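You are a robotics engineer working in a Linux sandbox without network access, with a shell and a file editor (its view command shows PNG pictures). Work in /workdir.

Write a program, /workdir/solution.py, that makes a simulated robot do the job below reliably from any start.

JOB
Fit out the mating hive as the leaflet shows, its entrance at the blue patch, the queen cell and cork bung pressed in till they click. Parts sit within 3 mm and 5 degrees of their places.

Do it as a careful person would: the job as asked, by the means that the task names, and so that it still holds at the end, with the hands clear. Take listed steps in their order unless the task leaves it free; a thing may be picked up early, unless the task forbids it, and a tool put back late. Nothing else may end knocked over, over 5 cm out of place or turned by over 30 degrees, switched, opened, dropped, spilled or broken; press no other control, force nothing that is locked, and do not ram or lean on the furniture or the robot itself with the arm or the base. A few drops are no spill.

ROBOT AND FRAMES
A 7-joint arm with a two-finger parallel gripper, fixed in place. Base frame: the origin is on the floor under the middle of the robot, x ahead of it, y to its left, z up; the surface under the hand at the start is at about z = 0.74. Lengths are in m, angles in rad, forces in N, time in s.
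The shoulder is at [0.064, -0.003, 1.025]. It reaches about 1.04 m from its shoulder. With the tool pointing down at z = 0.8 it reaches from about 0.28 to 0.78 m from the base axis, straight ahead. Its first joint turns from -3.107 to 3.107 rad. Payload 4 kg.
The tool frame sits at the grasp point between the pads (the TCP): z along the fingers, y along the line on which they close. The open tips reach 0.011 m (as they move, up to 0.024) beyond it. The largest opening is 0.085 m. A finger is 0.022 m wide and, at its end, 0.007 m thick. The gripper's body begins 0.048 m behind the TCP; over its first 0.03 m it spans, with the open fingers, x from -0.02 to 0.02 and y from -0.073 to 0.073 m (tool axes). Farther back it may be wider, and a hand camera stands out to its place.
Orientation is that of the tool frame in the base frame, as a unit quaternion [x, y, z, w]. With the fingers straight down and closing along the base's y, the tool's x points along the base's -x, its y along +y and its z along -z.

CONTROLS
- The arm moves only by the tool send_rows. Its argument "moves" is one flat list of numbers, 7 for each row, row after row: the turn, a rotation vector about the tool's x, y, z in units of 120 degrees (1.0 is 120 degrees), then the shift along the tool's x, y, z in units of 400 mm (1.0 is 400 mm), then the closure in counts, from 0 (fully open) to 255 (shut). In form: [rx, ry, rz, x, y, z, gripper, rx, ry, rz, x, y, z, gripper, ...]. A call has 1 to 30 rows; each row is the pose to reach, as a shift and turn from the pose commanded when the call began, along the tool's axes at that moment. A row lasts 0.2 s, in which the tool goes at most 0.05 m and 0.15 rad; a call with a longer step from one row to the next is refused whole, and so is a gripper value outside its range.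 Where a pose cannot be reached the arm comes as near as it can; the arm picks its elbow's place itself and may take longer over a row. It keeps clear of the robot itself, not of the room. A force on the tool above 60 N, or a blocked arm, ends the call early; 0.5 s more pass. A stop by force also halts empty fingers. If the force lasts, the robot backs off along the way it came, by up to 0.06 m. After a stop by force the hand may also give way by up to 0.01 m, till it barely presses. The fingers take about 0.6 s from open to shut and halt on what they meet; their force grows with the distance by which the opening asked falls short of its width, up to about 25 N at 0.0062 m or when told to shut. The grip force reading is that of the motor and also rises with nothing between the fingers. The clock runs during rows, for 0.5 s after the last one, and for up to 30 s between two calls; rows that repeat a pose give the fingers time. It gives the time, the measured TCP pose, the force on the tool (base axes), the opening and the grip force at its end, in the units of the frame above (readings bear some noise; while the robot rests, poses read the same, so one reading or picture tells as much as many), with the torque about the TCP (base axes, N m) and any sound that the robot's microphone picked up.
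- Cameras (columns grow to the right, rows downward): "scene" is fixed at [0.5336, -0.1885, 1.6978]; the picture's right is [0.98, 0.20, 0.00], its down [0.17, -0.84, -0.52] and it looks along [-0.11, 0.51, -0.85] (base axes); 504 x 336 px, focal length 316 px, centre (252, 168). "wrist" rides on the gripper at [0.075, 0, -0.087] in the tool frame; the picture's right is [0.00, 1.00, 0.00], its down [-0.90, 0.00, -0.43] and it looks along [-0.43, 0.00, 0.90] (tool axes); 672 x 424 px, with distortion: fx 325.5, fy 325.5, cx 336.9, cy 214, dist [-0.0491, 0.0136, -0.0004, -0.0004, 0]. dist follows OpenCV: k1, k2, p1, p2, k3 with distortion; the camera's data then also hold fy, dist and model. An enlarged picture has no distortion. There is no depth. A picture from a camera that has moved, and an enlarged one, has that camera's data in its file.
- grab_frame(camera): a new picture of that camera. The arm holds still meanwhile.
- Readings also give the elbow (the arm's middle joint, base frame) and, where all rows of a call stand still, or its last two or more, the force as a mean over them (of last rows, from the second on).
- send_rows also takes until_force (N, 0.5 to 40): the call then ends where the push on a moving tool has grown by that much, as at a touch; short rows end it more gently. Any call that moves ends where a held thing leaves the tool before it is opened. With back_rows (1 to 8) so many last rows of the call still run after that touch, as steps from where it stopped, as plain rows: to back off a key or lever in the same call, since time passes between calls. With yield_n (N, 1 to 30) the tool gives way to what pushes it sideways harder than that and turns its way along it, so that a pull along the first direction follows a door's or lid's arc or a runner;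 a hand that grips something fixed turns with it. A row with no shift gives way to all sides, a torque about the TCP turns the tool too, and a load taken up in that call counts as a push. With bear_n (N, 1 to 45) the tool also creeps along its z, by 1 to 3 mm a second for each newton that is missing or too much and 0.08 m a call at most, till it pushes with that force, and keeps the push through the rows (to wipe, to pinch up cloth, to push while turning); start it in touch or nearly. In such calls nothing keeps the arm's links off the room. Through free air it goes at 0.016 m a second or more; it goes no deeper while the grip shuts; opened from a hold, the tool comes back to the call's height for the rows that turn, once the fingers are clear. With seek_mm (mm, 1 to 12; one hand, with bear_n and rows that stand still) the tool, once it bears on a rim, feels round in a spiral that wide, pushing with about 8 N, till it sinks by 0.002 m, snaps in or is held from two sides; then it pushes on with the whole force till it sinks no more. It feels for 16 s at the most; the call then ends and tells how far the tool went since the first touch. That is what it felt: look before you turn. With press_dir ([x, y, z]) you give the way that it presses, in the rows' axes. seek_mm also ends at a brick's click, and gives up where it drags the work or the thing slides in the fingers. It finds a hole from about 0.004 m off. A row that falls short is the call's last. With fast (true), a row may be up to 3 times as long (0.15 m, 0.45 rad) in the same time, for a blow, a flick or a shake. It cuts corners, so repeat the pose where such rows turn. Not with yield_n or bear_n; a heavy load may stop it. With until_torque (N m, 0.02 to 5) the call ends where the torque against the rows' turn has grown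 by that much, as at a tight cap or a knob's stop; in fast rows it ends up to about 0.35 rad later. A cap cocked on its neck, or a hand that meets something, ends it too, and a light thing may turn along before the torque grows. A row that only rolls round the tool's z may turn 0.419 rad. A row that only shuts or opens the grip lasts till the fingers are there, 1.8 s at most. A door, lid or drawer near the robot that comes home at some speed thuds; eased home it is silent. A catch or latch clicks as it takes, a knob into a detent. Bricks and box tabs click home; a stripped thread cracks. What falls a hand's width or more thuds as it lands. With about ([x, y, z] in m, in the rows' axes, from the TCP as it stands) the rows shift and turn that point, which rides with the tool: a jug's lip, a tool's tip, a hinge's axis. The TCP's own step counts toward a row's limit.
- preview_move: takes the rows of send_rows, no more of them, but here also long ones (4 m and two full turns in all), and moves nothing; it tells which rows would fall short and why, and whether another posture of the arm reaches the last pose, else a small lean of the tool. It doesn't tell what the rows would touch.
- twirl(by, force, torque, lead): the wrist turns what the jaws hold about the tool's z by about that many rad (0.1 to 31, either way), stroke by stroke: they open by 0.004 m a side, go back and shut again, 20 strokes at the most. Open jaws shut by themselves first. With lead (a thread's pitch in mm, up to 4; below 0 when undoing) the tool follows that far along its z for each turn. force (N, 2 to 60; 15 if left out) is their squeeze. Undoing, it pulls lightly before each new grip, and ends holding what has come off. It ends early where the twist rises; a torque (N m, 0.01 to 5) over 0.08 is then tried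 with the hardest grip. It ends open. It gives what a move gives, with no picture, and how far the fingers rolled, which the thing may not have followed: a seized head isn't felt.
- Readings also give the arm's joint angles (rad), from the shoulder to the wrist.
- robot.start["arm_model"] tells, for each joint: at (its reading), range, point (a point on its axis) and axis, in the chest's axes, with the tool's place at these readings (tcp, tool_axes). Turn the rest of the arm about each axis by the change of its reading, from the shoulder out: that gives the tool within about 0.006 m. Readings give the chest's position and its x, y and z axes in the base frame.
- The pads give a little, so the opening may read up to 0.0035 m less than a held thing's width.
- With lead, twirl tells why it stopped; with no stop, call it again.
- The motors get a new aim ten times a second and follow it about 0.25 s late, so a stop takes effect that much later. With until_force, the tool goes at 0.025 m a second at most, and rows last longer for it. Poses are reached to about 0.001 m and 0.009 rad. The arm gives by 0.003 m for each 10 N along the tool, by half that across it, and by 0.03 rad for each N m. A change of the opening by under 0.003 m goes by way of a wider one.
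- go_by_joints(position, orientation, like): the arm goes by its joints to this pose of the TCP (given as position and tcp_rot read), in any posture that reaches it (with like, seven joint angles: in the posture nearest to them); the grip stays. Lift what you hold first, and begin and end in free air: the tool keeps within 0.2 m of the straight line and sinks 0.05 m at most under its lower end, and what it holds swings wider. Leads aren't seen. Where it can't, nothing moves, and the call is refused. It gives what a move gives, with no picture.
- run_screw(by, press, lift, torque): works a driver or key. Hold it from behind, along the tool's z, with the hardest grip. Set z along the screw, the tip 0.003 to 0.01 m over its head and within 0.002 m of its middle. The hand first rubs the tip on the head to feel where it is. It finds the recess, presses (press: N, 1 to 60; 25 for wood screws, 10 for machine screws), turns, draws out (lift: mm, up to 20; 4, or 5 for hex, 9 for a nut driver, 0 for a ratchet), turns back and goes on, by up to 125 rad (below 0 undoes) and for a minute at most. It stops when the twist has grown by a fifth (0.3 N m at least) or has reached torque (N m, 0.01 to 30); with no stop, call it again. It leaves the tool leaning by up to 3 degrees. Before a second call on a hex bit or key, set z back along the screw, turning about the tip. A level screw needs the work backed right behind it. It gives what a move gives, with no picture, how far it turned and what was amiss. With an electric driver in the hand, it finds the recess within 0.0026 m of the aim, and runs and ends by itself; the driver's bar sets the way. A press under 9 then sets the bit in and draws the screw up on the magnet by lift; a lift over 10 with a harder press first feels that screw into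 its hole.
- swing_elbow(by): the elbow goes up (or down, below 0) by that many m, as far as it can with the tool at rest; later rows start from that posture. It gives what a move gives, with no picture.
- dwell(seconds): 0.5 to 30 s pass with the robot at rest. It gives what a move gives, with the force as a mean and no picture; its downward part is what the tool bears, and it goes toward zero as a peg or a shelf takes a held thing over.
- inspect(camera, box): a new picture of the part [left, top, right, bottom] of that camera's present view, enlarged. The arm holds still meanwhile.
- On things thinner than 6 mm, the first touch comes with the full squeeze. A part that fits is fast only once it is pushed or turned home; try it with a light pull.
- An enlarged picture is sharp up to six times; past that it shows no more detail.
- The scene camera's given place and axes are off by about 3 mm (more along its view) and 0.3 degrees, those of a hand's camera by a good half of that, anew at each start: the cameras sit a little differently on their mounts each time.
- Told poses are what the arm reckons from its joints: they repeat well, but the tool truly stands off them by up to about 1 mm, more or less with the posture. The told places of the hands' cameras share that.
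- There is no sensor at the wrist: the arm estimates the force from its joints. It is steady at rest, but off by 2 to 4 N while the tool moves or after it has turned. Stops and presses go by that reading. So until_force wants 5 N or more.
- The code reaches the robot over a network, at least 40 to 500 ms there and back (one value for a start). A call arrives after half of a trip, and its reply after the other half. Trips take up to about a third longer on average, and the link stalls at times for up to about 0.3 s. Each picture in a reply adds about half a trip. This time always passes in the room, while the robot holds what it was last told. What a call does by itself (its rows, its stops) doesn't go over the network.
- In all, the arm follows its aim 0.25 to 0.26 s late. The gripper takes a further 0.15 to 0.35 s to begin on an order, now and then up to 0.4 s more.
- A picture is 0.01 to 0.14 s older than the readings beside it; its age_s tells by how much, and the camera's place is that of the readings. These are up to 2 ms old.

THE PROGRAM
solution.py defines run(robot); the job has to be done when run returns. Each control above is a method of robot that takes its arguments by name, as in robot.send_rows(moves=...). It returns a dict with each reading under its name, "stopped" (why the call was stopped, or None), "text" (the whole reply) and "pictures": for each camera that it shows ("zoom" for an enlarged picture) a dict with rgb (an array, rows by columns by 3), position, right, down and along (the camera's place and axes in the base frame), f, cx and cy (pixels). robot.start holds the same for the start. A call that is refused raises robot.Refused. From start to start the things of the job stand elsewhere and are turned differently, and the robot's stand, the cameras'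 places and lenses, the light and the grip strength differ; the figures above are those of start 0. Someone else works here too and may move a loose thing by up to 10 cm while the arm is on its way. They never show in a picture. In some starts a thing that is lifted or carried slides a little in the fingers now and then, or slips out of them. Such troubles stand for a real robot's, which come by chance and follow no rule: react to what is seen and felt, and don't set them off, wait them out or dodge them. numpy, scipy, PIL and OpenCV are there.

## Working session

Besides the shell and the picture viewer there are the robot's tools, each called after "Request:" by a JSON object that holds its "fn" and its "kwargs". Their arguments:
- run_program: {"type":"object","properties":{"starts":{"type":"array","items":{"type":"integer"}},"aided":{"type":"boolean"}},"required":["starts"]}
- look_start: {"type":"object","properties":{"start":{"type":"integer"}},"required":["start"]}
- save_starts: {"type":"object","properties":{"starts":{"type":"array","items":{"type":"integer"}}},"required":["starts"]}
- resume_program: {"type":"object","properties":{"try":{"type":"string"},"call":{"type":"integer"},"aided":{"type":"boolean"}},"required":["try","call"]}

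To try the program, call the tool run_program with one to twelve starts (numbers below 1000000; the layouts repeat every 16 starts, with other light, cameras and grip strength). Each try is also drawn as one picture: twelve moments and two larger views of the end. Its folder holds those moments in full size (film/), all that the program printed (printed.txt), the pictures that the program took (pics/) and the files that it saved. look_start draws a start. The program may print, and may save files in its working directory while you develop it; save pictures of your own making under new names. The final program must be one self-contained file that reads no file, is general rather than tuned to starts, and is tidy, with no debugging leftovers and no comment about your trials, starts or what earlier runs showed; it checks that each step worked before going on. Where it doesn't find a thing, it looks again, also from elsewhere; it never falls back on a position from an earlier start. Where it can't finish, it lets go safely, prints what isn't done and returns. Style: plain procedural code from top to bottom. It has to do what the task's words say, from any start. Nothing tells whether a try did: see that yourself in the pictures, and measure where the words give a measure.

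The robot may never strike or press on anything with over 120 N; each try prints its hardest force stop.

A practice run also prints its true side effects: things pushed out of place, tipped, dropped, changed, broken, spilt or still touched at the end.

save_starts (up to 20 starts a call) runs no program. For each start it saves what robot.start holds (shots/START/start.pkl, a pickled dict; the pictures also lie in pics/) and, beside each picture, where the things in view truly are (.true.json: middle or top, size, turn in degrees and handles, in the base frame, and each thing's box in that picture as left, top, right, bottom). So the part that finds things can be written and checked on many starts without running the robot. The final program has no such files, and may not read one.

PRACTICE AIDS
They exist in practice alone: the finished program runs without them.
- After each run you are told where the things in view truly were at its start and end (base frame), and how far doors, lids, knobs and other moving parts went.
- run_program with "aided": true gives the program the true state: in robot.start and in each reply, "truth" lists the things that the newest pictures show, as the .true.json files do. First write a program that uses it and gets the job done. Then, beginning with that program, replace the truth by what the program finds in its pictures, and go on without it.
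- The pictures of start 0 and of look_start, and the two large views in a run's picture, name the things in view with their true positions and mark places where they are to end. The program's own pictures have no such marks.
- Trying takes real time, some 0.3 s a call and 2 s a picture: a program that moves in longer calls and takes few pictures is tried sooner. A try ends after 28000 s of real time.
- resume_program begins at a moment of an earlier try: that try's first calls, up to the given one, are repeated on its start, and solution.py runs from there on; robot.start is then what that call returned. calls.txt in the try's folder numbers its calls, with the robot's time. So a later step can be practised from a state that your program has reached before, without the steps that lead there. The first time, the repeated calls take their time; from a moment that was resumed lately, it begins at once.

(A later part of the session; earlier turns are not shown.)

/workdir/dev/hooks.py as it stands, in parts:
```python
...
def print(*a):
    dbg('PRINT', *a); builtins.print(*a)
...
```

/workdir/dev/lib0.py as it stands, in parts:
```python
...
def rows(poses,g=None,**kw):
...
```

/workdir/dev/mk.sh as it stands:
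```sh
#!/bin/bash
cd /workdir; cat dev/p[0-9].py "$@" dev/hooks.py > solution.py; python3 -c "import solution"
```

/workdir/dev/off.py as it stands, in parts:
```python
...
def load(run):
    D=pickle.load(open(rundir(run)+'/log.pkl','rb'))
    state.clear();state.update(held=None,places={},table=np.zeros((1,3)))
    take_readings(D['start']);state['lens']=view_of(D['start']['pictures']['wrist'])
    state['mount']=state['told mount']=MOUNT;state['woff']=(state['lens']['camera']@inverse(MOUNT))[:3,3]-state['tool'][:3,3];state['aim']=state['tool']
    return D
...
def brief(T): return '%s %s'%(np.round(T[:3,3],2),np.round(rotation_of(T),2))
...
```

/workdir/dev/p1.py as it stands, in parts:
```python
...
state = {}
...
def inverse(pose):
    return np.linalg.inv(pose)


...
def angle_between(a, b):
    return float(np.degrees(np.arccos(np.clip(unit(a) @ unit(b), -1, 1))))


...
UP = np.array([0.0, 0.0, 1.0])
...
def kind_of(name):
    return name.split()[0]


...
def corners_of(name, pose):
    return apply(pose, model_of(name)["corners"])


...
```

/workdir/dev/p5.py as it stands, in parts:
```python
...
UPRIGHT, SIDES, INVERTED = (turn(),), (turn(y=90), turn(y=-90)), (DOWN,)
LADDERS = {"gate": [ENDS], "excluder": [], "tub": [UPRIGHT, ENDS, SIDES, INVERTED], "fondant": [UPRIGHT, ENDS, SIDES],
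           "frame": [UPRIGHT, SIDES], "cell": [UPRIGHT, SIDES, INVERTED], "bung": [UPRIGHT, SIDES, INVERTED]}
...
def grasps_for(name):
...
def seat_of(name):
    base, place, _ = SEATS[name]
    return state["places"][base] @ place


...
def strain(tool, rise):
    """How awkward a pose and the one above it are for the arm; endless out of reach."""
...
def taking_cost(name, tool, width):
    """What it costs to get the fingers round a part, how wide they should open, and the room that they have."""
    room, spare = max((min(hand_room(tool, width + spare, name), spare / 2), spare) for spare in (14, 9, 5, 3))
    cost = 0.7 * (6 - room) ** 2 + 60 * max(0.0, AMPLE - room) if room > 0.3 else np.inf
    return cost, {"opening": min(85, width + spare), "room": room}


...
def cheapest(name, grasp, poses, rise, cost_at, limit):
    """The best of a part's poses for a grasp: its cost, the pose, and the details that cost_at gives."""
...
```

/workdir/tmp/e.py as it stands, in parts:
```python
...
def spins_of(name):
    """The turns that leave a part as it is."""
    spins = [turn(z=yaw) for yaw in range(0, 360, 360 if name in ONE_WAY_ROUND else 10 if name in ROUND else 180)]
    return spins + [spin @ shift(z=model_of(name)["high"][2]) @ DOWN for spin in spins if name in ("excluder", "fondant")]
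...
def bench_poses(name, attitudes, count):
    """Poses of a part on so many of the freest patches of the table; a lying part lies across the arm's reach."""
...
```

Request:
{"fn": "run_program", "kwargs": {"starts": [96,97,98,99,100,101,102,103,104,105,106,107], "aided": true}}

```text
start 96: the program ran to its end; ended at 1851 s after 1158 calls; force stops 0; side effects: none; picture: runs/024_start96/film.png
truly, at the start (base frame, m): hive body middle [0.164, 0.793, 0.79], turned 131.0 degrees; floor grille middle [0.201, 0.41, 0.748], turned -50.0 degrees; feeder tub middle [0.41, 0.248, 0.786], turned -43.0 degrees; comb frame middle [0.58, 0.346, 0.788], turned -45.0 degrees; fondant block middle [0.341, 0.273, 0.78], turned -47.0 degrees; comb frame middle [0.608, 0.318, 0.788], turned -45.0 degrees; comb frame middle [0.636, 0.29, 0.788], turned -45.0 degrees; comb frame middle [0.665, 0.261, 0.788], turned -45.0 degrees; entrance gate middle [0.269, 0.332, 0.771], turned -45.0 degrees; comb frame middle [0.693, 0.233, 0.788], turned -45.0 degrees; crown board middle [0.551, 0.117, 0.753], turned -43.0 degrees; hive roof middle [0.051, 0.634, 0.769], turned -45.0 degrees; queen excluder middle [0.726, 0.2, 0.796], turned -45.0 degrees; queen cell middle [0.258, 0.463, 0.762], turned 45.0 degrees; cork bung middle [0.335, 0.386, 0.75], turned 36.0 degrees
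truly, at the end (base frame, m): hive body middle [0.439, 0.481, 0.82], turned -45.0 degrees; entrance gate middle [0.367, 0.458, 0.796], turned -45.0 degrees; hive roof middle [0.442, 0.486, 0.891], turned -44.0 degrees; leaflet middle [0.604, 0.614, 0.873], turned -38.0 degrees
The hive is fitted out.

start 97: the program ran to its end; ended at 2208 s after 1073 calls; force stops 0; side effects: none; picture: runs/024_start97/film.png
truly, at the start (base frame, m): hive body middle [0.271, 0.647, 0.79], turned -44.0 degrees; floor grille middle [0.238, 0.383, 0.748], turned -49.0 degrees; feeder tub middle [0.47, 0.197, 0.786], turned -53.0 degrees; comb frame middle [0.615, 0.311, 0.788], turned -45.0 degrees; fondant block middle [0.395, 0.269, 0.78], turned -50.0 degrees; comb frame middle [0.644, 0.283, 0.788], turned -45.0 degrees; comb frame middle [0.672, 0.254, 0.788], turned -45.0 degrees; comb frame middle [0.7, 0.226, 0.788], turned -45.0 degrees; entrance gate middle [0.304, 0.297, 0.771], turned -45.0 degrees; comb frame middle [0.728, 0.198, 0.788], turned -45.0 degrees; crown board middle [0.632, 0.07, 0.753], turned -47.0 degrees; hive roof middle [0.113, 0.562, 0.769], turned -45.0 degrees; queen excluder middle [0.762, 0.164, 0.796], turned -45.0 degrees; queen cell middle [0.308, 0.355, 0.759], turned 67.0 degrees; cork bung middle [0.39, 0.349, 0.75], turned 159.0 degrees
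truly, at the end (base frame, m): hive body middle [0.473, 0.446, 0.82], turned -45.0 degrees; entrance gate middle [0.402, 0.424, 0.796], turned -45.0 degrees; hive roof middle [0.477, 0.449, 0.891], turned -45.0 degrees; leaflet middle [0.689, 0.563, 0.873], turned -52.0 degrees
The hive is fitted out.

start 98: the program ran to its end; ended at 1492 s after 777 calls; force stops 0; side effects: none; picture: runs/024_start98/film.png
truly, at the start (base frame, m): hive body middle [0.532, 0.32, 0.79], turned -87.0 degrees; floor grille middle [0.285, 0.168, 0.748], turned -100.0 degrees; feeder tub middle [0.303, -0.105, 0.786], turned 91.0 degrees; comb frame middle [0.505, -0.165, 0.788], turned -90.0 degrees; fondant block middle [0.333, -0.034, 0.78], turned -84.0 degrees; comb frame middle [0.505, -0.205, 0.788], turned -90.0 degrees; comb frame middle [0.505, -0.245, 0.788], turned -90.0 degrees; comb frame middle [0.505, -0.285, 0.788], turned -90.0 degrees; entrance gate middle [0.275, 0.045, 0.771], turned -90.0 degrees; comb frame middle [0.505, -0.325, 0.788], turned -90.0 degrees; crown board middle [0.346, -0.312, 0.753], turned -88.0 degrees; hive roof middle [0.338, 0.399, 0.769], turned -89.0 degrees; queen excluder middle [0.505, -0.372, 0.796], turned -90.0 degrees; queen cell middle [0.363, 0.07, 0.759], turned -57.0 degrees; cork bung middle [0.366, 0.039, 0.75], turned -8.0 degrees
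truly, at the end (base frame, m): hive body middle [0.499, 0.029, 0.82], turned -90.0 degrees; feeder tub middle [0.506, -0.062, 0.816], turned 90.0 degrees; comb frame middle [0.504, 0.128, 0.828], turned -90.0 degrees; fondant block middle [0.504, -0.062, 0.814], turned -92.0 degrees; comb frame middle [0.658, 0.218, 0.78], turned 79.0 degrees; comb frame middle [0.505, -0.245, 0.788], turned -90.0 degrees; comb frame middle [0.505, -0.285, 0.788], turned -90.0 degrees; entrance gate middle [0.433, 0.064, 0.796], turned 90.0 degrees; comb frame middle [0.505, -0.325, 0.788], turned -90.0 degrees; crown board middle [0.346, -0.312, 0.753], turned -88.0 degrees; hive roof middle [0.338, 0.399, 0.769], turned -89.0 degrees; queen excluder middle [0.504, -0.028, 0.818], turned -90.0 degrees; leaflet middle [0.78, 0.011, 0.873], turned -106.0 degrees
Not fitted: crown, cell, bung, roof

start 99: the program ran to its end; ended at 1363 s after 753 calls; force stops 0; side effects: none; picture: runs/024_start99/film.png
truly, at the start (base frame, m): hive body middle [0.241, 0.764, 0.79], turned -46.0 degrees; floor grille middle [0.226, 0.416, 0.748], turned -49.0 degrees; feeder tub middle [0.446, 0.209, 0.786], turned -48.0 degrees; comb frame middle [0.58, 0.346, 0.788], turned -45.0 degrees; fondant block middle [0.369, 0.329, 0.78], turned -62.0 degrees; comb frame middle [0.608, 0.318, 0.788], turned -45.0 degrees; comb frame middle [0.636, 0.29, 0.788], turned -45.0 degrees; comb frame middle [0.665, 0.261, 0.788], turned -45.0 degrees; entrance gate middle [0.269, 0.332, 0.771], turned -45.0 degrees; comb frame middle [0.693, 0.233, 0.788], turned -45.0 degrees; crown board middle [0.615, 0.072, 0.753], turned -38.0 degrees; hive roof middle [0.07, 0.641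, 0.769], turned -41.0 degrees; queen excluder middle [0.726, 0.2, 0.796], turned -45.0 degrees; queen cell middle [0.235, 0.579, 0.759], turned -128.0 degrees; cork bung middle [0.453, 0.65, 0.75], turned 95.0 degrees
truly, at the end (base frame, m): hive body middle [0.438, 0.481, 0.82], turned -45.0 degrees; floor grille middle [0.418, 0.509, 0.772], turned -44.0 degrees; feeder tub middle [0.533, 0.225, 0.774], turned -38.0 degrees; comb frame middle [0.581, 0.344, 0.788], turned -45.0 degrees; fondant block middle [0.179, 0.446, 0.78], turned -20.0 degrees; comb frame middle [0.608, 0.317, 0.788], turned -45.0 degrees; comb frame middle [0.636, 0.29, 0.788], turned -45.0 degrees; comb frame middle [0.665, 0.261, 0.788], turned -45.0 degrees; entrance gate middle [0.367, 0.459, 0.796], turned -45.0 degrees; comb frame middle [0.693, 0.233, 0.788], turned -45.0 degrees; crown board middle [0.615, 0.072, 0.753], turned -38.0 degrees; hive roof middle [0.07, 0.641, 0.769], turned -41.0 degrees; queen excluder middle [0.482, 0.444, 0.818], turned -45.0 degrees; cork bung middle [0.29, 0.399, 0.75], turned 75.0 degrees
Not fitted: tub, fondant, frame 1, frame 2, frame 3, frame 4, frame 5, crown, cell, bung, roof

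start 100: the program ran to its end; ended at 2531 s after 1506 calls; force stops 0; side effects: none; picture: runs/024_start100/film.png
truly, at the start (base frame, m): hive body middle [0.332, 0.832, 0.79], turned -27.0 degrees; floor grille middle [0.232, 0.414, 0.748], turned -55.0 degrees; feeder tub middle [0.435, 0.191, 0.786], turned -49.0 degrees; comb frame middle [0.615, 0.311, 0.788], turned -45.0 degrees; fondant block middle [0.381, 0.243, 0.78], turned -47.0 degrees; comb frame middle [0.644, 0.283, 0.788], turned -45.0 degrees; comb frame middle [0.672, 0.254, 0.788], turned -45.0 degrees; comb frame middle [0.7, 0.226, 0.788], turned -45.0 degrees; entrance gate middle [0.304, 0.297, 0.771], turned -45.0 degrees; comb frame middle [0.728, 0.198, 0.788], turned -45.0 degrees; crown board middle [0.593, 0.066, 0.753], turned -45.0 degrees; hive roof middle [0.111, 0.606, 0.769], turned -48.0 degrees; queen excluder middle [0.762, 0.164, 0.796], turned -45.0 degrees; queen cell middle [0.33, 0.416, 0.759], turned -45.0 degrees; cork bung middle [0.374, 0.338, 0.75], turned -4.0 degrees
truly, at the end (base frame, m): hive body middle [0.474, 0.447, 0.82], turned -45.0 degrees; entrance gate middle [0.402, 0.424, 0.796], turned -45.0 degrees; hive roof middle [0.478, 0.449, 0.891], turned -45.0 degrees; leaflet middle [0.669, 0.565, 0.873], turned -51.0 degrees
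The hive is fitted out.

start 101: the program ran to its end; ended at 755 s after 378 calls; force stops 0; side effects: mh excluder is still touched; picture: runs/024_start101/film.png
truly, at the start (base frame, m): hive body middle [0.604, 0.423, 0.79], turned 9.0 degrees; floor grille middle [0.282, 0.144, 0.748], turned -95.0 degrees; feeder tub middle [0.335, -0.135, 0.786], turned -99.0 degrees; comb frame middle [0.505, -0.165, 0.788], turned -90.0 degrees; fondant block middle [0.339, -0.032, 0.78], turned -76.0 degrees; comb frame middle [0.505, -0.205, 0.788], turned -90.0 degrees; comb frame middle [0.505, -0.245, 0.788], turned -90.0 degrees; comb frame middle [0.505, -0.285, 0.788], turned -90.0 degrees; entrance gate middle [0.275, 0.045, 0.771], turned -90.0 degrees; comb frame middle [0.505, -0.325, 0.788], turned -90.0 degrees; crown board middle [0.332, -0.335, 0.753], turned -81.0 degrees; hive roof middle [0.321, 0.369, 0.769], turned 83.0 degrees; queen excluder middle [0.505, -0.372, 0.796], turned -90.0 degrees; queen cell middle [0.36, 0.145, 0.762], turned 0.0 degrees; cork bung middle [0.358, 0.047, 0.75], turned -69.0 degrees; leaflet middle [0.759, 0.052, 0.873], turned -98.0 degrees
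truly, at the end (base frame, m): hive body middle [0.499, 0.03, 0.82], turned -90.0 degrees; floor grille middle [0.504, 0.066, 0.772], turned -90.0 degrees; feeder tub middle [0.335, -0.135, 0.786], turned -99.0 degrees; comb frame middle [0.505, -0.165, 0.788], turned -90.0 degrees; fondant block middle [0.339, -0.032, 0.78], turned -76.0 degrees; comb frame middle [0.505, -0.205, 0.788], turned -90.0 degrees; comb frame middle [0.505, -0.245, 0.788], turned -90.0 degrees; comb frame middle [0.505, -0.285, 0.788], turned -90.0 degrees; entrance gate middle [0.275, 0.045, 0.771], turned -90.0 degrees; comb frame middle [0.505, -0.326, 0.788], turned -90.0 degrees; crown board middle [0.332, -0.335, 0.753], turned -81.0 degrees; hive roof middle [0.321, 0.369, 0.769], turned 83.0 degrees; queen excluder middle [0.504, -0.027, 0.932], turned -90.0 degrees; queen cell middle [0.36, 0.145, 0.762], turned 0.0 degrees; cork bung middle [0.358, 0.047, 0.75], turned -69.0 degrees; leaflet middle [0.759, 0.052, 0.873], turned -98.0 degrees
Traceback (most recent call last):
  File "solution.py", line 1895, in run
    try: _run(Spy(robot))
         ~~~~^^^^^^^^^^^^
  File "solution.py", line 1817, in run
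    if not install(name):
           ~~~~~~~^^^^^^
  File "solution.py", line 1848, in install
    ok = _install(name)
  File "solution.py", line 1788, in install
    arrived = insert(plan) if plan.get("seated") else set_down(plan)
              ~~~~~~^^^^^^
  File "solution.py", line 1641, in insert
    look_at_work(name)
    ~~~~~~~~~~~~^^^^^^
  File "solution.py", line 1612, in look_at_work
    state["places"][part] = change @ state["places"][part]
                                     ~~~~~~~~~~~~~~~^^^^^^
KeyError: 'gate'

start 102: the program ran to its end; ended at 9548 s after 5528 calls; force stops 0; side effects: mh feeder on the floor; picture: runs/024_start102/film.png
truly, at the start (base frame, m): hive body middle [0.218, 0.747, 0.79], turned -42.0 degrees; floor grille middle [0.156, 0.445, 0.748], turned 49.0 degrees; feeder tub middle [0.368, 0.283, 0.786], turned -45.0 degrees; comb frame middle [0.544, 0.382, 0.788], turned -45.0 degrees; fondant block middle [0.334, 0.345, 0.78], turned -53.0 degrees; comb frame middle [0.573, 0.354, 0.788], turned -45.0 degrees; comb frame middle [0.601, 0.325, 0.788], turned -45.0 degrees; comb frame middle [0.629, 0.297, 0.788], turned -45.0 degrees; entrance gate middle [0.233, 0.368, 0.771], turned -45.0 degrees; comb frame middle [0.658, 0.269, 0.788], turned -45.0 degrees; crown board middle [0.52, 0.165, 0.753], turned -51.0 degrees; hive roof middle [0.044, 0.652, 0.769], turned -46.0 degrees; queen excluder middle [0.691, 0.235, 0.796], turned -45.0 degrees; queen cell middle [0.223, 0.499, 0.762], turned 45.0 degrees; cork bung middle [0.317, 0.425, 0.75], turned -33.0 degrees
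truly, at the end (base frame, m): hive body middle [0.404, 0.516, 0.82], turned -45.0 degrees; floor grille middle [0.381, 0.544, 0.772], turned 135.0 degrees; feeder tub middle [0.152, 0.424, 0.025], turned -44.0 degrees; comb frame middle [0.544, 0.382, 0.788], turned -45.0 degrees; fondant block middle [0.333, 0.346, 0.78], turned -51.0 degrees; comb frame middle [0.573, 0.354, 0.788], turned -45.0 degrees; comb frame middle [0.601, 0.325, 0.788], turned -45.0 degrees; comb frame middle [0.629, 0.297, 0.788], turned -45.0 degrees; entrance gate middle [0.332, 0.494, 0.796], turned -45.0 degrees; comb frame middle [0.658, 0.269, 0.788], turned -45.0 degrees; crown board middle [0.52, 0.165, 0.753], turned -51.0 degrees; hive roof middle [0.044, 0.652, 0.769], turned -46.0 degrees; queen excluder middle [0.447, 0.479, 0.818], turned -45.0 degrees; queen cell middle [0.223, 0.499, 0.762], turned 45.0 degrees; cork bung middle [0.317, 0.425, 0.75], turned -33.0 degrees
Not fitted: tub, fondant, frame 1, frame 2, frame 3, frame 4, frame 5, crown, cell, bung, roof

start 103: the program ran to its end; ended at 1828 s after 1081 calls; force stops 0; side effects: none; picture: runs/024_start103/film.png
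truly, at the start (base frame, m): hive body middle [0.24, 0.836, 0.79], turned -116.0 degrees; floor grille middle [0.169, 0.387, 0.748], turned -29.0 degrees; feeder tub middle [0.359, 0.21, 0.786], turned -54.0 degrees; comb frame middle [0.545, 0.311, 0.788], turned -45.0 degrees; fondant block middle [0.309, 0.269, 0.78], turned -46.0 degrees; comb frame middle [0.573, 0.283, 0.788], turned -45.0 degrees; comb frame middle [0.601, 0.254, 0.788], turned -45.0 degrees; comb frame middle [0.629, 0.226, 0.788], turned -45.0 degrees; entrance gate middle [0.233, 0.297, 0.771], turned -45.0 degrees; comb frame middle [0.658, 0.198, 0.788], turned -45.0 degrees; crown board middle [0.527, 0.091, 0.753], turned -44.0 degrees; hive roof middle [0.046, 0.62, 0.769], turned -49.0 degrees; queen excluder middle [0.691, 0.164, 0.796], turned -45.0 degrees; queen cell middle [0.209, 0.462, 0.759], turned -158.0 degrees; cork bung middle [0.304, 0.34, 0.75], turned 46.0 degrees
truly, at the end (base frame, m): hive body middle [0.403, 0.447, 0.82], turned -45.0 degrees; entrance gate middle [0.331, 0.425, 0.796], turned -45.0 degrees; hive roof middle [0.407, 0.45, 0.891], turned -45.0 degrees; leaflet middle [0.62, 0.643, 0.873], turned -33.0 degrees
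The hive is fitted out.

start 104: the program ran to its end; ended at 3411 s after 1789 calls; force stops 0; side effects: none; picture: runs/024_start104/film.png
truly, at the start (base frame, m): hive body middle [0.594, 0.338, 0.79], turned 87.0 degrees; floor grille middle [0.332, 0.094, 0.748], turned -88.0 degrees; feeder tub middle [0.379, -0.195, 0.786], turned -101.0 degrees; comb frame middle [0.555, -0.215, 0.788], turned -90.0 degrees; fondant block middle [0.393, -0.089, 0.78], turned -91.0 degrees; comb frame middle [0.555, -0.255, 0.788], turned -90.0 degrees; comb frame middle [0.555, -0.295, 0.788], turned -90.0 degrees; comb frame middle [0.555, -0.335, 0.788], turned -90.0 degrees; entrance gate middle [0.325, -0.005, 0.771], turned -90.0 degrees; comb frame middle [0.555, -0.375, 0.788], turned -90.0 degrees; crown board middle [0.382, -0.388, 0.753], turned -93.0 degrees; hive roof middle [0.376, 0.313, 0.769], turned -92.0 degrees; queen excluder middle [0.555, -0.422, 0.796], turned -90.0 degrees; queen cell middle [0.481, 0.191, 0.759], turned -173.0 degrees; cork bung middle [0.421, -0.015, 0.75], turned 41.0 degrees
truly, at the end (base frame, m): hive body middle [0.551, -0.021, 0.82], turned -90.0 degrees; entrance gate middle [0.659, 0.28, 0.743], turned 0.0 degrees; hive roof middle [0.554, -0.021, 0.891], turned 90.0 degrees; queen excluder middle [0.529, -0.493, 0.746], turned 90.0 degrees; leaflet middle [0.836, -0.021, 0.873], turned -85.0 degrees
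The hive is fitted out.

start 105: the program ran to its end; ended at 959 s after 544 calls; force stops 0; side effects: none; picture: runs/024_start105/film.png
truly, at the start (base frame, m): hive body middle [0.299, 0.761, 0.79], turned -60.0 degrees; floor grille middle [0.28, 0.339, 0.748], turned -45.0 degrees; feeder tub middle [0.482, 0.188, 0.786], turned -51.0 degrees; comb frame middle [0.651, 0.276, 0.788], turned -45.0 degrees; fondant block middle [0.419, 0.229, 0.78], turned -37.0 degrees; comb frame middle [0.679, 0.247, 0.788], turned -45.0 degrees; comb frame middle [0.707, 0.219, 0.788], turned -45.0 degrees; comb frame middle [0.735, 0.191, 0.788], turned -45.0 degrees; entrance gate middle [0.339, 0.262, 0.771], turned -45.0 degrees; comb frame middle [0.764, 0.162, 0.788], turned -45.0 degrees; crown board middle [0.616, 0.055, 0.753], turned -50.0 degrees; hive roof middle [0.096, 0.665, 0.769], turned -44.0 degrees; queen excluder middle [0.797, 0.129, 0.796], turned -45.0 degrees; queen cell middle [0.267, 0.534, 0.759], turned -103.0 degrees; cork bung middle [0.346, 0.518, 0.75], turned -115.0 degrees
truly, at the end (base frame, m): hive body middle [0.51, 0.41, 0.82], turned -45.0 degrees; floor grille middle [0.487, 0.438, 0.772], turned -45.0 degrees; feeder tub middle [0.58, 0.351, 0.816], turned -44.0 degrees; comb frame middle [0.651, 0.276, 0.788], turned -45.0 degrees; fondant block middle [0.586, 0.351, 0.814], turned -44.0 degrees; comb frame middle [0.679, 0.247, 0.788], turned -45.0 degrees; comb frame middle [0.707, 0.219, 0.788], turned -45.0 degrees; comb frame middle [0.735, 0.191, 0.788], turned -45.0 degrees; entrance gate middle [0.438, 0.388, 0.796], turned -45.0 degrees; comb frame middle [0.764, 0.162, 0.788],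 turned -45.0 degrees; crown board middle [0.616, 0.055, 0.753], turned -50.0 degrees; hive roof middle [0.096, 0.665, 0.769], turned -44.0 degrees; queen excluder middle [0.555, 0.373, 0.818], turned -45.0 degrees; queen cell middle [0.267, 0.534, 0.759], turned -103.0 degrees; cork bung middle [0.346, 0.518, 0.75], turned -115.0 degrees; leaflet middle [0.722, 0.491, 0.873], turned -49.0 degrees
Not fitted: fondant, frame 1, frame 2, frame 3, frame 4, frame 5, crown, cell, bung, roof

start 106: the program ran to its end; ended at 1874 s after 998 calls; force stops 0; side effects: none; picture: runs/024_start106/film.png
truly, at the start (base frame, m): hive body middle [0.596, 0.391, 0.79], turned 86.0 degrees; floor grille middle [0.343, 0.141, 0.748], turned -101.0 degrees; feeder tub middle [0.354, -0.195, 0.786], turned -117.0 degrees; comb frame middle [0.555, -0.215, 0.788], turned -90.0 degrees; fondant block middle [0.387, -0.072, 0.78], turned -136.0 degrees; comb frame middle [0.555, -0.255, 0.788], turned -90.0 degrees; comb frame middle [0.555, -0.295, 0.788], turned -90.0 degrees; comb frame middle [0.555, -0.335, 0.788], turned -90.0 degrees; entrance gate middle [0.325, -0.005, 0.771], turned -90.0 degrees; comb frame middle [0.555, -0.375, 0.788], turned -90.0 degrees; crown board middle [0.374, -0.446, 0.753], turned -97.0 degrees; hive roof middle [0.379, 0.372, 0.769], turned 89.0 degrees; queen excluder middle [0.555, -0.422, 0.796], turned -90.0 degrees; queen cell middle [0.45, 0.133, 0.759], turned -10.0 degrees; cork bung middle [0.405, 0.023, 0.75], turned 4.0 degrees
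truly, at the end (base frame, m): hive body middle [0.551, -0.019, 0.82], turned -90.0 degrees; fondant block middle [0.616, 0.167, 0.758], turned -105.0 degrees; entrance gate middle [0.484, 0.015, 0.796], turned 90.0 degrees; hive roof middle [0.555, -0.022, 0.891], turned -90.0 degrees; leaflet middle [0.843, 0.029, 0.873], turned -81.0 degrees
The hive is fitted out.

start 107: the program ran to its end; ended at 1641 s after 906 calls; force stops 0; side effects: none; picture: runs/024_start107/film.png
truly, at the start (base frame, m): hive body middle [0.193, 0.729, 0.79], turned -49.0 degrees; floor grille middle [0.15, 0.386, 0.748], turned -41.0 degrees; feeder tub middle [0.638, 0.379, 0.786], turned -137.0 degrees; comb frame middle [0.545, 0.311, 0.788], turned -45.0 degrees; fondant block middle [0.346, 0.224, 0.78], turned -46.0 degrees; comb frame middle [0.573, 0.283, 0.788], turned -45.0 degrees; comb frame middle [0.601, 0.254, 0.788], turned -45.0 degrees; comb frame middle [0.629, 0.226, 0.788], turned -45.0 degrees; entrance gate middle [0.233, 0.297, 0.771], turned -45.0 degrees; comb frame middle [0.658, 0.198, 0.788], turned -45.0 degrees; crown board middle [0.523, 0.083, 0.753], turned -41.0 degrees; hive roof middle [0.039, 0.602, 0.769], turned -53.0 degrees; queen excluder middle [0.691, 0.164, 0.796], turned -45.0 degrees; queen cell middle [0.223, 0.428, 0.762], turned 45.0 degrees; cork bung middle [0.316, 0.313, 0.75], turned 133.0 degrees
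truly, at the end (base frame, m): hive body middle [0.403, 0.447, 0.82], turned -45.0 degrees; entrance gate middle [0.331, 0.424, 0.796], turned -45.0 degrees; hive roof middle [0.407, 0.45, 0.891], turned -46.0 degrees; leaflet middle [0.615, 0.641, 0.873], turned -53.0 degrees
The hive is fitted out.
```

```bash
cd /workdir; cat > tmp/results.sh <<'EOF'
#!/bin/bash
for d in runs/$1_*; do echo -n "${d##*start}: "; grep RESULT $d/dev.txt | grep -v 'plain True' | sed 's/.*RESULT //; s/dropped //; s/True/ok/' | tr '\n' ';'; echo " natural: $(grep -c 'left the tool' $d/dev.txt)"; done
EOF
chmod +x tmp/results.sh; tmp/results.sh 024; cat tmp/log.sh
```

```text
100: gate ok;frame 3 ok;cell ok; natural: 3
101: gate plain False; natural: 0
102: tub False; natural: 0
103: grille ok;gate ok;fondant ok;frame 1 ok;frame 3 ok;crown ok; natural: 0
104: grille ok;gate False;excluder False;frame 1 ok; natural: 0
105: gate ok;tub ok;fondant False; natural: 0
106: gate ok;tub ok;fondant plain False;frame 1 ok;frame 2 ok;crown ok;bung ok; natural: 0
107: tub ok;bung ok;roof ok; natural: 0
96: gate ok;frame 3 ok;cell ok; natural: 5
97: body ok;tub ok;frame 5 ok;cell ok; natural: 0
98: gate ok;frame 1 ok;frame 2 False;frame 3 plain False;frame 4 plain False;frame 5 plain False;crown plain False; natural: 0
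99: body ok;gate ok;excluder ok;tub False; natural: 0
#!/bin/bash
# log.sh RUN [regex]: compact dev log
sed 's/np.float64//g; s/stopped in row .*changed by/touch/' /workdir/runs/$1/dev.txt | grep -v -e " down None" -e " shut " -e "lifted None" | grep -E "${2:-.}" | cut -c1-${W:-170}
```

```bash
cd /workdir; cat > tmp/part.sh <<'EOF'
#!/bin/bash
# part.sh RUN name : log of that part's install
python3 - "$1" "$2" <<'PY' | sed 's/np.float64//g; s/stopped in row .*changed by/touch/; s/  */ /g; s/\[ /[/g; s/ \]/]/g' | grep -v -e " down None" -e "lifted None" -e ' wide ' -e ' leaflet ' -e ' base ' -e ' steady ' -e elbow | cut -c1-${W:-200}
import sys,re
L=open('/workdir/runs/%s/dev.txt'%sys.argv[1]).read().split('\n');n=sys.argv[2]
I=[i for i,l in enumerate(L) if 'PLAN '+n+' ' in l]
b=next((i for i,l in enumerate(L) if i>I[-1] and ('PLAN ' in l or 'RESULT' in l)),len(L)-1)
for l in L[I[0]:b+1]:
    if 'PLAN' in l: l=re.sub(r"'(source|target)': '[^']*', ",'',l).replace("'",'');l=re.sub(r'(\d\.\d)\d+',r'\1',l)
    if 'sighted' in l or 'closely' in l or 'LOST' in l or 'FIND' in l: l=re.sub(r"'[^']*'|\[[-\d. ]+\]",lambda m:re.sub(r'\.\d*','',m.group(0)),l).replace("'",'')
    print(l)
PY
EOF
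chmod +x tmp/part.sh; tmp/part.sh 024_start101 gate | head -30; echo; tmp/part.sh 024_start106 fondant | head -30; echo;  tmp/part.sh 024_start105 fondant | head -30
```

```text
[365 720s p76] PLAN fondant None
[365 720s p76] RESULT fondant plain False

[482 831s p102] PLAN fondant {pose: [-0. 0. 89.] [127.2 127.2 0.], width: 36, cost: (75.7), name: fondant, opening: 50, room: 6.0, height: 25, seated: True}
[490 845s p104] seen fondant [0. 0.2 -0.] [-0.1 -0.01 -0.07] 0.82 joints [23. 30. -13. 106. 9. 45. 12.]
[494 850s p104] shut 35.9 26.8 [-0.1 0.1 0.3] [0.16 0.05 0.01] [-0.1 -0.4 -1.1]
[496 856s p104] >> send_rows ['heard: thud']
[496 856s p104] INDUCED fondant 11
[497 858s p104] LOST fondant [578 348 887] [-0 0 -44] hive [91 0 117] [-0 -0 0] from [55 192 146] [-0 0 -7]
[498 860s p104] FIND AGAIN fondant [578 348 887] [-0 0 -44]
[514 876s p109] sighted fondant [579 349 770] [((0.41), [580 351 774] [0 3 -43]), ((0.41), [588 353 859] [-59 -144 -10]), ((0.43), [592 364 763] [11 -1 -44])]
[543 927s p118] closely fondant 9 [((0.47), [559 320 818] [44 104 100]), ((0.41), [588 353 854] [164 -66 -2]), ((0.21), [632 310 838] [-103 41 99])]
[543 927s p118] PLAN fondant None
[543 927s p118] RESULT fondant dropped FalseTraceback (most recent call last):
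  File "<stdin>", line 4, in <module>
  File "<stdin>", line 4, in <genexpr>
IndexError: list index out of range
```

```bash
cd /workdir && grep -n -i -e gate runs/024_start101/dev.txt | cut -c1-230 | head -12; echo; tmp/part.sh 024_start106 tub | head -60; cat tmp/show.py
```

```text
21:[67 130s p17] confirm gate [(np.float64(0.43), '[274.4  45.  745. ] [-0.01 -0.01 89.99]'), (np.float64(0.35), '[274.4  36.5 745. ] [-0.01 -0.   90.07]')]
22:[71 136s p18] confirm gate [(np.float64(0.38), '[403.4  79.9 745. ] [ 0.01  0.02 90.05]'), (np.float64(0.35), '[403.4  68.2 745. ] [ 0.01  0.02 90.04]')]
23:[78 149s p20] confirm gate [(np.float64(0.43), '[274.3  45.1 745. ] [-0.02 -0.01 90.05]'), (np.float64(0.35), '[274.3  36.9 745. ] [ 0.02 -0.03 89.85]')]
24:[82 154s p21] confirm gate [(np.float64(0.36), '[402.3  77.1 745. ] [ 0.02  0.01 90.06]'), (np.float64(0.35), '[402.3  51.6 745. ] [ 0.02  0.01 90.07]')]
25:[85 158s p22] confirm gate [(np.float64(0.36), '[403.  51. 745.] [ 0.01  0.01 90.02]'), (np.float64(0.36), '[403.   67.1 745. ] [ 0.01  0.01 89.98]')]
26:[88 162s p23] confirm gate [(np.float64(0.42), '[274.2  45.  745. ] [ 0.03  0.   89.89]'), (np.float64(0.32), '[275.4  54.2 745. ] [-0.11 -0.13 89.7 ]')]
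29:[100 191s p26] confirm gate [(np.float64(0.44), '[274.2  45.1 745. ] [-0.01  0.   90.12]'), (np.float64(0.33), '[274.3  55.  745. ] [-0.03 -0.05 89.95]')]
30:[104 196s p27] confirm gate [(np.float64(0.37), '[402.7  78.7 745. ] [ 0.01  0.01 90.02]'), (np.float64(0.36), '[402.7  50.4 745. ] [ 0.01  0.01 90.05]')]
35:[116 224s p30] confirm gate [(np.float64(0.44), '[274.3  45.1 745. ] [-0.03 -0.02 90.05]'), (np.float64(0.36), '[274.4  37.  745. ] [-0.03 -0.04 90.21]')]
36:[120 229s p31] confirm gate [(np.float64(0.37), '[402.7  78.6 745. ] [ 0.01  0.01 89.98]'), (np.float64(0.36), '[402.7  50.5 745. ] [ 0.01  0.01 90.11]')]
39:[131 254s p34] confirm gate [(np.float64(0.42), '[274.5  45.1 745. ] [-0.07 -0.06 90.02]'), (np.float64(0.33), '[274.4  36.9 745. ] [-0.02 -0.03 90.02]')]
77:[222 428s p49] confirm gate [(np.float64(0.42), '[274.6  44.9 745. ] [-0.02 -0.02 90.16]'), (np.float64(0.33), '[274.6  35.9 745. ] [ 0.01 -0.03 90.08]')]

[295 571s p59] PLAN tub {pose: [-0. 0. 99.9] [127.2 127.2 0.], width: 50, cost: (63.5), name: tub, opening: 64, room: 6.0, height: 21, seated: True}
[304 592s p61] seen tub [0.1 0.5 0.2] [-0.18 -0.02 0.01] 0.79 joints [-16. 22. 23. 120. -13. 41. 19.]
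[308 599s p61] shut 50.2 38.7 [0.2 -0.1 0.2] [-0.01 0.02 0.15] [0.8 1.3 -0.2]
[310 606s p61] >> send_rows ['heard: thud']
[310 606s p61] INDUCED tub 13
[311 608s p61] LOST tub [555 -111 887] [0 0 -90] hive [91 0 117] [-0 0 -0] from [-166 141 147] [0 0 27]
[312 609s p61] FIND AGAIN tub [555 -111 887] [0 0 -90]
[328 628s p66] sighted tub [555 -112 770] [((0.67), [553 -111 769] [-0 0 -90]), ((0.42), [515 -110 808] [69 69 69]), ((0.41), [503 -111 806] [-67 66 -71])]
[357 692s p75] closely tub 9 [((0.66), [553 -111 770] [-0 0 -90]), ((0.36), [608 -110 809] [-68 -68 69]), ((0.35), [597 -111 810] [-70 -69 69])]
[364 720s p76] SEATED tub [-0.7 -0.6 0.6] [-0.16 -0.27 -0.01] [0.69] (0.865, (1.0))
[364 720s p76] RESULT tub dropped True
"""show.py RUN idx,idx,... [cols] [scale]: logged pictures with their fits"""
exec(open('/workdir/dev/off.py').read())
run=sys.argv[1];run=int(run) if run.isdigit() else run
D=load(run);L=D['log'];ims=[]
k=float(sys.argv[4]) if len(sys.argv)>4 else 1
for i in sys.argv[2].split(','):
    e=L[int(i.rstrip('r'))];v=V(e);state['places']=e['places']
    items=[] if i.endswith('r') else list({f['name']:f['pose'] for f in e['fits']}.items())
    ims.append(label(draw(v,items,k=k),'%s %s '%(i,e['by'])+' '.join('%s %.2f'%(f['name'],f['support']) for f in e['fits'][-3:])))
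save(mont(ims,int(sys.argv[3]) if len(sys.argv)>3 else 3))
```

```bash
cd /workdir && export OMP_NUM_THREADS=1 OPENBLAS_NUM_THREADS=1 && grep -n -i -e fondant runs/024_start106/dev.txt | sed 's/np.float64//g' | cut -c1-260 | head -22; python3 - <<'EOF'
exec(open('/workdir/dev/off.py').read())
D=load('024_start106');L=D['log']
for i in (30,40,50,59,76):
    e=L[i];print(i,e['by'],brief(e['places']['fondant']) if 'fondant' in e['places'] else None,[(t['centre'],t['tilt']) for t in e['truth'] if 'fond' in t['name']])
EOF
```

```text
12:[60 111s p16] confirm fondant [((0.77), '[385.9 -71.9 740.2] [  -0.01   -0.01 -136.23]'), ((0.76), '[386.  -72.  740.2] [-0.05 -0.   43.76]')]
57:[156 319s p32] PLAN gate {'pose': '[-0.  0. 89.] [127.28 127.28   0.  ]', 'width': 36, 'cost': (0.73363166417101), 'name': 'fondant', 'source': '[385.9 -71.9 740.2] [  -0.01   -0.01 -136.23]', 'target': '[616.6 354.6 740. ] [  0.   0. -60.]', 'opening': 50,
59:[160 332s p33]   wide fondant 0.7 0.7
61:[164 337s p34]  seen fondant [-0.6  0.2  0.2] [-0.22 -0.14  0.04] 0.65 joints [ -2.  21.  13. 124.  -8.  36. -25.]
66:[170 352s p34] INDUCED fondant 17
67:[171 354s p34] LOST fondant [609.7 266.9 916.1] [  0.09   0.09 -71.36] hive [-286.    55.1  146. ] [ 0.    0.12 18.64] from [-395.9  -89.9  175.9] [-0.04  0.12 64.87]
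68:[172 355s p34] FIND AGAIN fondant [609.7 266.9 916.1] [  0.09   0.09 -71.36]
69:[189 376s p39]   sighted fondant [610. 267. 770.] [((0.87), '[617.5 206.3 760.9] [ 72.21  68.82 -72.57]'), ((0.52), '[613.  134.4 761.2] [-68.58  72.96  65.04]'), ((0.46), '[582.2 162.  759.2] [ 6.22 91.97  0.6 ]')]
70:[218 426s p48]   closely fondant 9 [((0.65), '[617.8 206.6 758.2] [ 71.84  68.   -72.27]'), ((0.33), '[613.  130.5 775.9] [-86.15 -80.52 -61.2 ]'), ((0.32), '[617.6 207.7 767.2] [ 78.26  74.89 -68.54]')]
118:[365 720s p76] PLAN fondant None
119:[365 720s p76] RESULT fondant plain False
30 look_at_work [385.93 -71.91 740.21] [  -0.01   -0.01 -136.23] [([0.387, -0.072, 0.78], 0)]
40 side_by_side None [([0.616, 0.167, 0.758], 90)]
50 take [617.81 206.58 758.17] [ 71.84  68.   -72.27] [([0.616, 0.167, 0.758], 90)]
59 side_by_side [617.81 206.58 758.17] [ 71.84  68.   -72.27] [([0.616, 0.167, 0.758], 90)]
76 side_by_side [617.81 206.58 758.17] [ 71.84  68.   -72.27] [([0.616, 0.167, 0.758], 90)]
```

```bash
cd /workdir && export OMP_NUM_THREADS=1 OPENBLAS_NUM_THREADS=1 && cat > tmp/why.py <<'EOF'
"""why.py RUN pic name: why no plan"""
exec(open('/workdir/dev/off.py').read())
D=load(sys.argv[1]);L=D['log'];i=int(sys.argv[2]);n=sys.argv[3]
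state.update(places=dict(L[i]['places'] if i>=0 else D['places']),failures=[],done=L[i]['done']);state['set aside']=[]
P0=next(e['places'] for e in L if 'grille' in e['places'])
state["table"] = ConvexHull(np.concatenate([corners_of(name, pose)[:, :2] for name, pose in P0.items() if name != "robot"])).equations
pose=state['places'][n];print(brief(inverse(state['places']['floor'])@pose))
T={'seat':[seat_of(n)@s for s in spins_of(n)]}
for j,a in enumerate(LADDERS.get(kind_of(n),[UPRIGHT])): T[j]=bench_poses(n,a,2)
print({k:len(v) for k,v in T.items()});rows=[]
for g in grasps_for(n):
    for s in spins_of(n):
        t=pose@s@g['pose'];e=strain(t,45)
        if e<1e9:
            c,d=taking_cost(n,t,g['width']);rows.append((min(c,999)+e,'w%d c%d tilt %.0f lean %.0f strain %.0f room %.1f'%(g['width'],g['cost'],angle_between(g['pose'][:3,2],-UP),angle_between(t[:3,2],-UP),e,d['room']),g))
for c,t,g in sorted(rows,key=lambda r:r[0])[:int(os.environ.get('N',10))]: print(t,{k:round(cheapest(n,g,v,45,putting_cost,999)[0]) for k,v in T.items()})
EOF
python3 tmp/why.py 024_start106 76 fondant
```

```text
[-227.26   62.36  -11.75] [ 2.39 90.16 -3.16]
{'seat': 4, 0: 36, 1: 16, 2: 16}
w80 c12 tilt 90 lean 1 strain 1 room -3.9 {'seat': 999, 0: 999, 1: 162, 2: 0}
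w80 c24 tilt 90 lean 1 strain 1 room -3.9 {'seat': 999, 0: 999, 1: 162, 2: 0}
w80 c12 tilt 90 lean 1 strain 1 room -5.0 {'seat': 999, 0: 999, 1: 999, 2: 0}
w80 c24 tilt 90 lean 1 strain 1 room -5.0 {'seat': 999, 0: 999, 1: 999, 2: 0}
w80 c12 tilt 90 lean 1 strain 7 room -5.0 {'seat': 999, 0: 999, 1: 162, 2: 0}
w80 c24 tilt 90 lean 1 strain 7 room -5.0 {'seat': 999, 0: 999, 1: 162, 2: 0}
w80 c12 tilt 90 lean 1 strain 8 room -3.9 {'seat': 999, 0: 999, 1: 999, 2: 0}
w80 c24 tilt 90 lean 1 strain 8 room -3.9 {'seat': 999, 0: 999, 1: 999, 2: 0}
w80 c12 tilt 90 lean 14 strain 9 room -5.3 {'seat': 999, 0: 999, 1: 101, 2: 9}
w80 c24 tilt 90 lean 14 strain 9 room -5.3 {'seat': 999, 0: 999, 1: 101, 2: 9}
```

```bash
cd /workdir && tmp/part.sh 024_start98 "frame 2" | head -40; echo; tmp/part.sh 024_start99 tub | head -40
```

```text
[543 930s p105] PLAN frame 2 {pose: [-0. 0. 97.4] [127.2 127.2 0.], width: 18, cost: (14.3), name: frame 2, opening: 27, room: 4.5, height: 0, seated: True}
[551 942s p107] seen frame 2 [0.3 -0.2 0.4] [-0.07 0.03 -0.13] 0.8 joints [-23. 35. 2. 93. -2. 52. 26.]
[555 947s p107] shut 17.9 42.8 [0.7 0.4 0.3] [0.2 -0.3 -0.03] [-0.1 -1. 0.9]
[557 952s p107] >> send_rows ['heard: thud']
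[557 952s p107] INDUCED frame 2 4
[558 953s p107] LOST frame 2 [521 -135 887] [-0 0 -90] hive [164 17 118] [-0 -0 -0] from [-67 16 140] [-0 0 -0]
[559 955s p107] FIND AGAIN frame 2 [521 -135 887] [-0 0 -90]
[575 970s p112] sighted frame 2 [521 -136 770] [((0.74), [572 -187 772] [-58 -65 -63]), ((0.54), [560 -109 780] [81 -67 71]), ((0.38), [572 -187 749] [-75 65 75])]
[604 1021s p121] closely frame 2 9 [((0.66), [572 -188 772] [-59 -66 -63]), ((0.4), [560 -109 783] [67 82 -60]), ((0.4), [590 -185 771] [-59 -66 -63])]
[604 1021s p121] PLAN frame 2 {pose: [16.7 62.5 75.] [69.2 -69.2 -69.2], width: 10, cost: (71.4), name: frame 2, opening: 24, room: 6.0, height: 0}
[612 1062s p123] seen frame 2 [-0.6 0.5 -0.2] [-0.12 0.2 -0.28] 0.62 joints [3. 54. 36. 69. -35. 72. -136.]
[616 1068s p123] shut 9.9 42.8 [0.1 -0.4 -0.1] [-0.14 0.26 -0.04] [1.1 0.9 0.5]
[622 1082s p124] in hand frame 2 [-1. 0.9 -0.3] [0.25 -0.57 0.23] 0.84 5
[624 1086s p124] set down [-1.6 -0.5 1.3] [0.08 -0.14 -0.16] [-1.7 -1.3 4.1]
[628 1091s p124] FIND AGAIN frame 2 [552 362 747] [90 -52 90]
[644 1108s p129] sighted frame 2 [573 327 770] [((0.86), [553 362 748] [90 -52 90]), ((0.59), [593 293 750] [-48 -82 -44]), ((0.08), [565 119 747] [-0 0 4])]
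[673 1154s p138] closely frame 2 9 [((0.77), [553 362 746] [89 -51 92]), ((0.44), [593 293 753] [-50 -86 -44]), ((0.4), [602 298 753] [-97 56 86])]
[673 1154s p138] PLAN frame 2 {pose: [-18.8 -68.5 75.] [-75.7 58.1 -58.1], width: 10, cost: (194.7), name: frame 2, opening: 24, room: 6.0, height: 0}
[682 1200s p140] seen frame 2 [0.2 1. 0.7] [0.03 -0.11 -0.] 0.59 joints [48. 42. 27. 104. -37. 27. -147.]
[686 1206s p140] shut 9.9 42.9 [-0.4 0.2 -0.3] [-0.15 -0.1 0.02] [2.1 -0.5 1.2]
[690 1213s p141] in hand frame 2 [1.5 -0.5 -0.4] [-0.28 0.49 0.36] 0.51 33
[692 1219s p141] set down [-0.8 0.2 2.5] [-0.01 -0.19 0.17] [-1.3 2. 3.4]
[696 1224s p141] FIND AGAIN frame 2 [554 362 744] [45 79 -47]
[710 1241s p145] sighted frame 2 [575 328 770] [((0.87), [552 362 748] [46 80 -46]), ((0.59), [592 293 749] [-47 -82 -46]), ((0.12), [541 189 740] [-0 -7 -87])]
[736 1282s p153] closely frame 2 8 [((0.71), [553 362 747] [46 80 -46]), ((0.43), [593 293 748] [-91 52 90]), ((0.39), [547 310 742] [0 2 -59])]
[736 1282s p153] PLAN frame 2 {pose: [-18.8 -68.5 75.] [-75.7 58.1 -58.1], width: 10, cost: (189.8), name: frame 2, opening: 24, room: 6.0, height: 0}
[744 1324s p155] seen frame 2 [0.2 0.8 0.5] [-0.2 -0.27 0.27] 0.52 joints [49. 42. 29. 104. -43. 29. -142.]
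[747 1329s p155] down touch as much as was asked; the commanded pose now lies on the row's line, as far along as the tool got [-2.9 -0.5 -7.8] [-0.22 -0.51 0.21] [-2.6 0.3 0.9]
[748 1330s p155] PLAN frame 2 {pose: [18.7 74.3 75.] [82.1 -43.6 -43.6], width: 10, cost: (199.9), name: frame 2, opening: 24, room: 6.0, height: 0}
[756 1359s p157] seen frame 2 [0. 0.6 -0.1] [-0.1 0.33 -0.1] 0.66 joints [33. 39. 6. 123. 10. -16. -10.]
[760 1365s p157] shut 9.9 42.8 [-0.2 0.1 0.3] [0.43 -0.18 -0.1] [1.4 0.7 -1.1]
[766 1377s p158] in hand frame 2 [-0.5 -0.4 0.6] [-0.38 0.57 0.34] 0.61 33
[768 1384s p158] set down [0.5 -0.5 -0.6] [-0.42 -0.07 0.31] [-2.5 -1.6 4.4]
[772 1388s p158] FIND AGAIN frame 2 [657 217 740] [-0 -0 79]
[772 1388s p158] RESULT frame 2 dropped False

[691 1231s p166] PLAN tub {pose: [-0. 0. 99.9] [127.2 127.2 0.], width: 50, cost: (63.3), name: tub, opening: 64, room: 6.0, height: 21, seated: True}
[699 1247s p168] seen tub [0.2 -0.3 -0.] [-0.23 0.04 -0.01] 0.76 joints [26. 30. -3. 103. 2. 47. 12.]
[703 1253s p168] shut 50.0 40.2 [-0.3 0.5 0.1] [0.18 0.05 -0.2] [-0.6 0.2 1.]
[705 1259s p168] INDUCED tub 10
[706 1261s p168] LOST tub [505 410 886] [0 0 -45] hive [96 -7 117] [-0 0 -0] from [-110 178 146] [-0 0 2]
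[707 1263s p168] FIND AGAIN tub [505 410 886] [0 0 -45]
[723 1279s p173] sighted tub [506 410 770] [((0.62), [513 183 775] [-57 75 44]), ((0.56), [569 215 777] [-121 18 103]), ((0.56), [569 213 773] [-123 26 107])]
[752 1334s p182] closely tub 9 [((0.79), [513 183 775] [-57 76 44]), ((0.39), [514 182 771] [-53 80 49]), ((0.34), [544 270 769] [84 51 -84])]
[752 1334s p182] PLAN tub None
[752 1334s p182] RESULT tub dropped False
```

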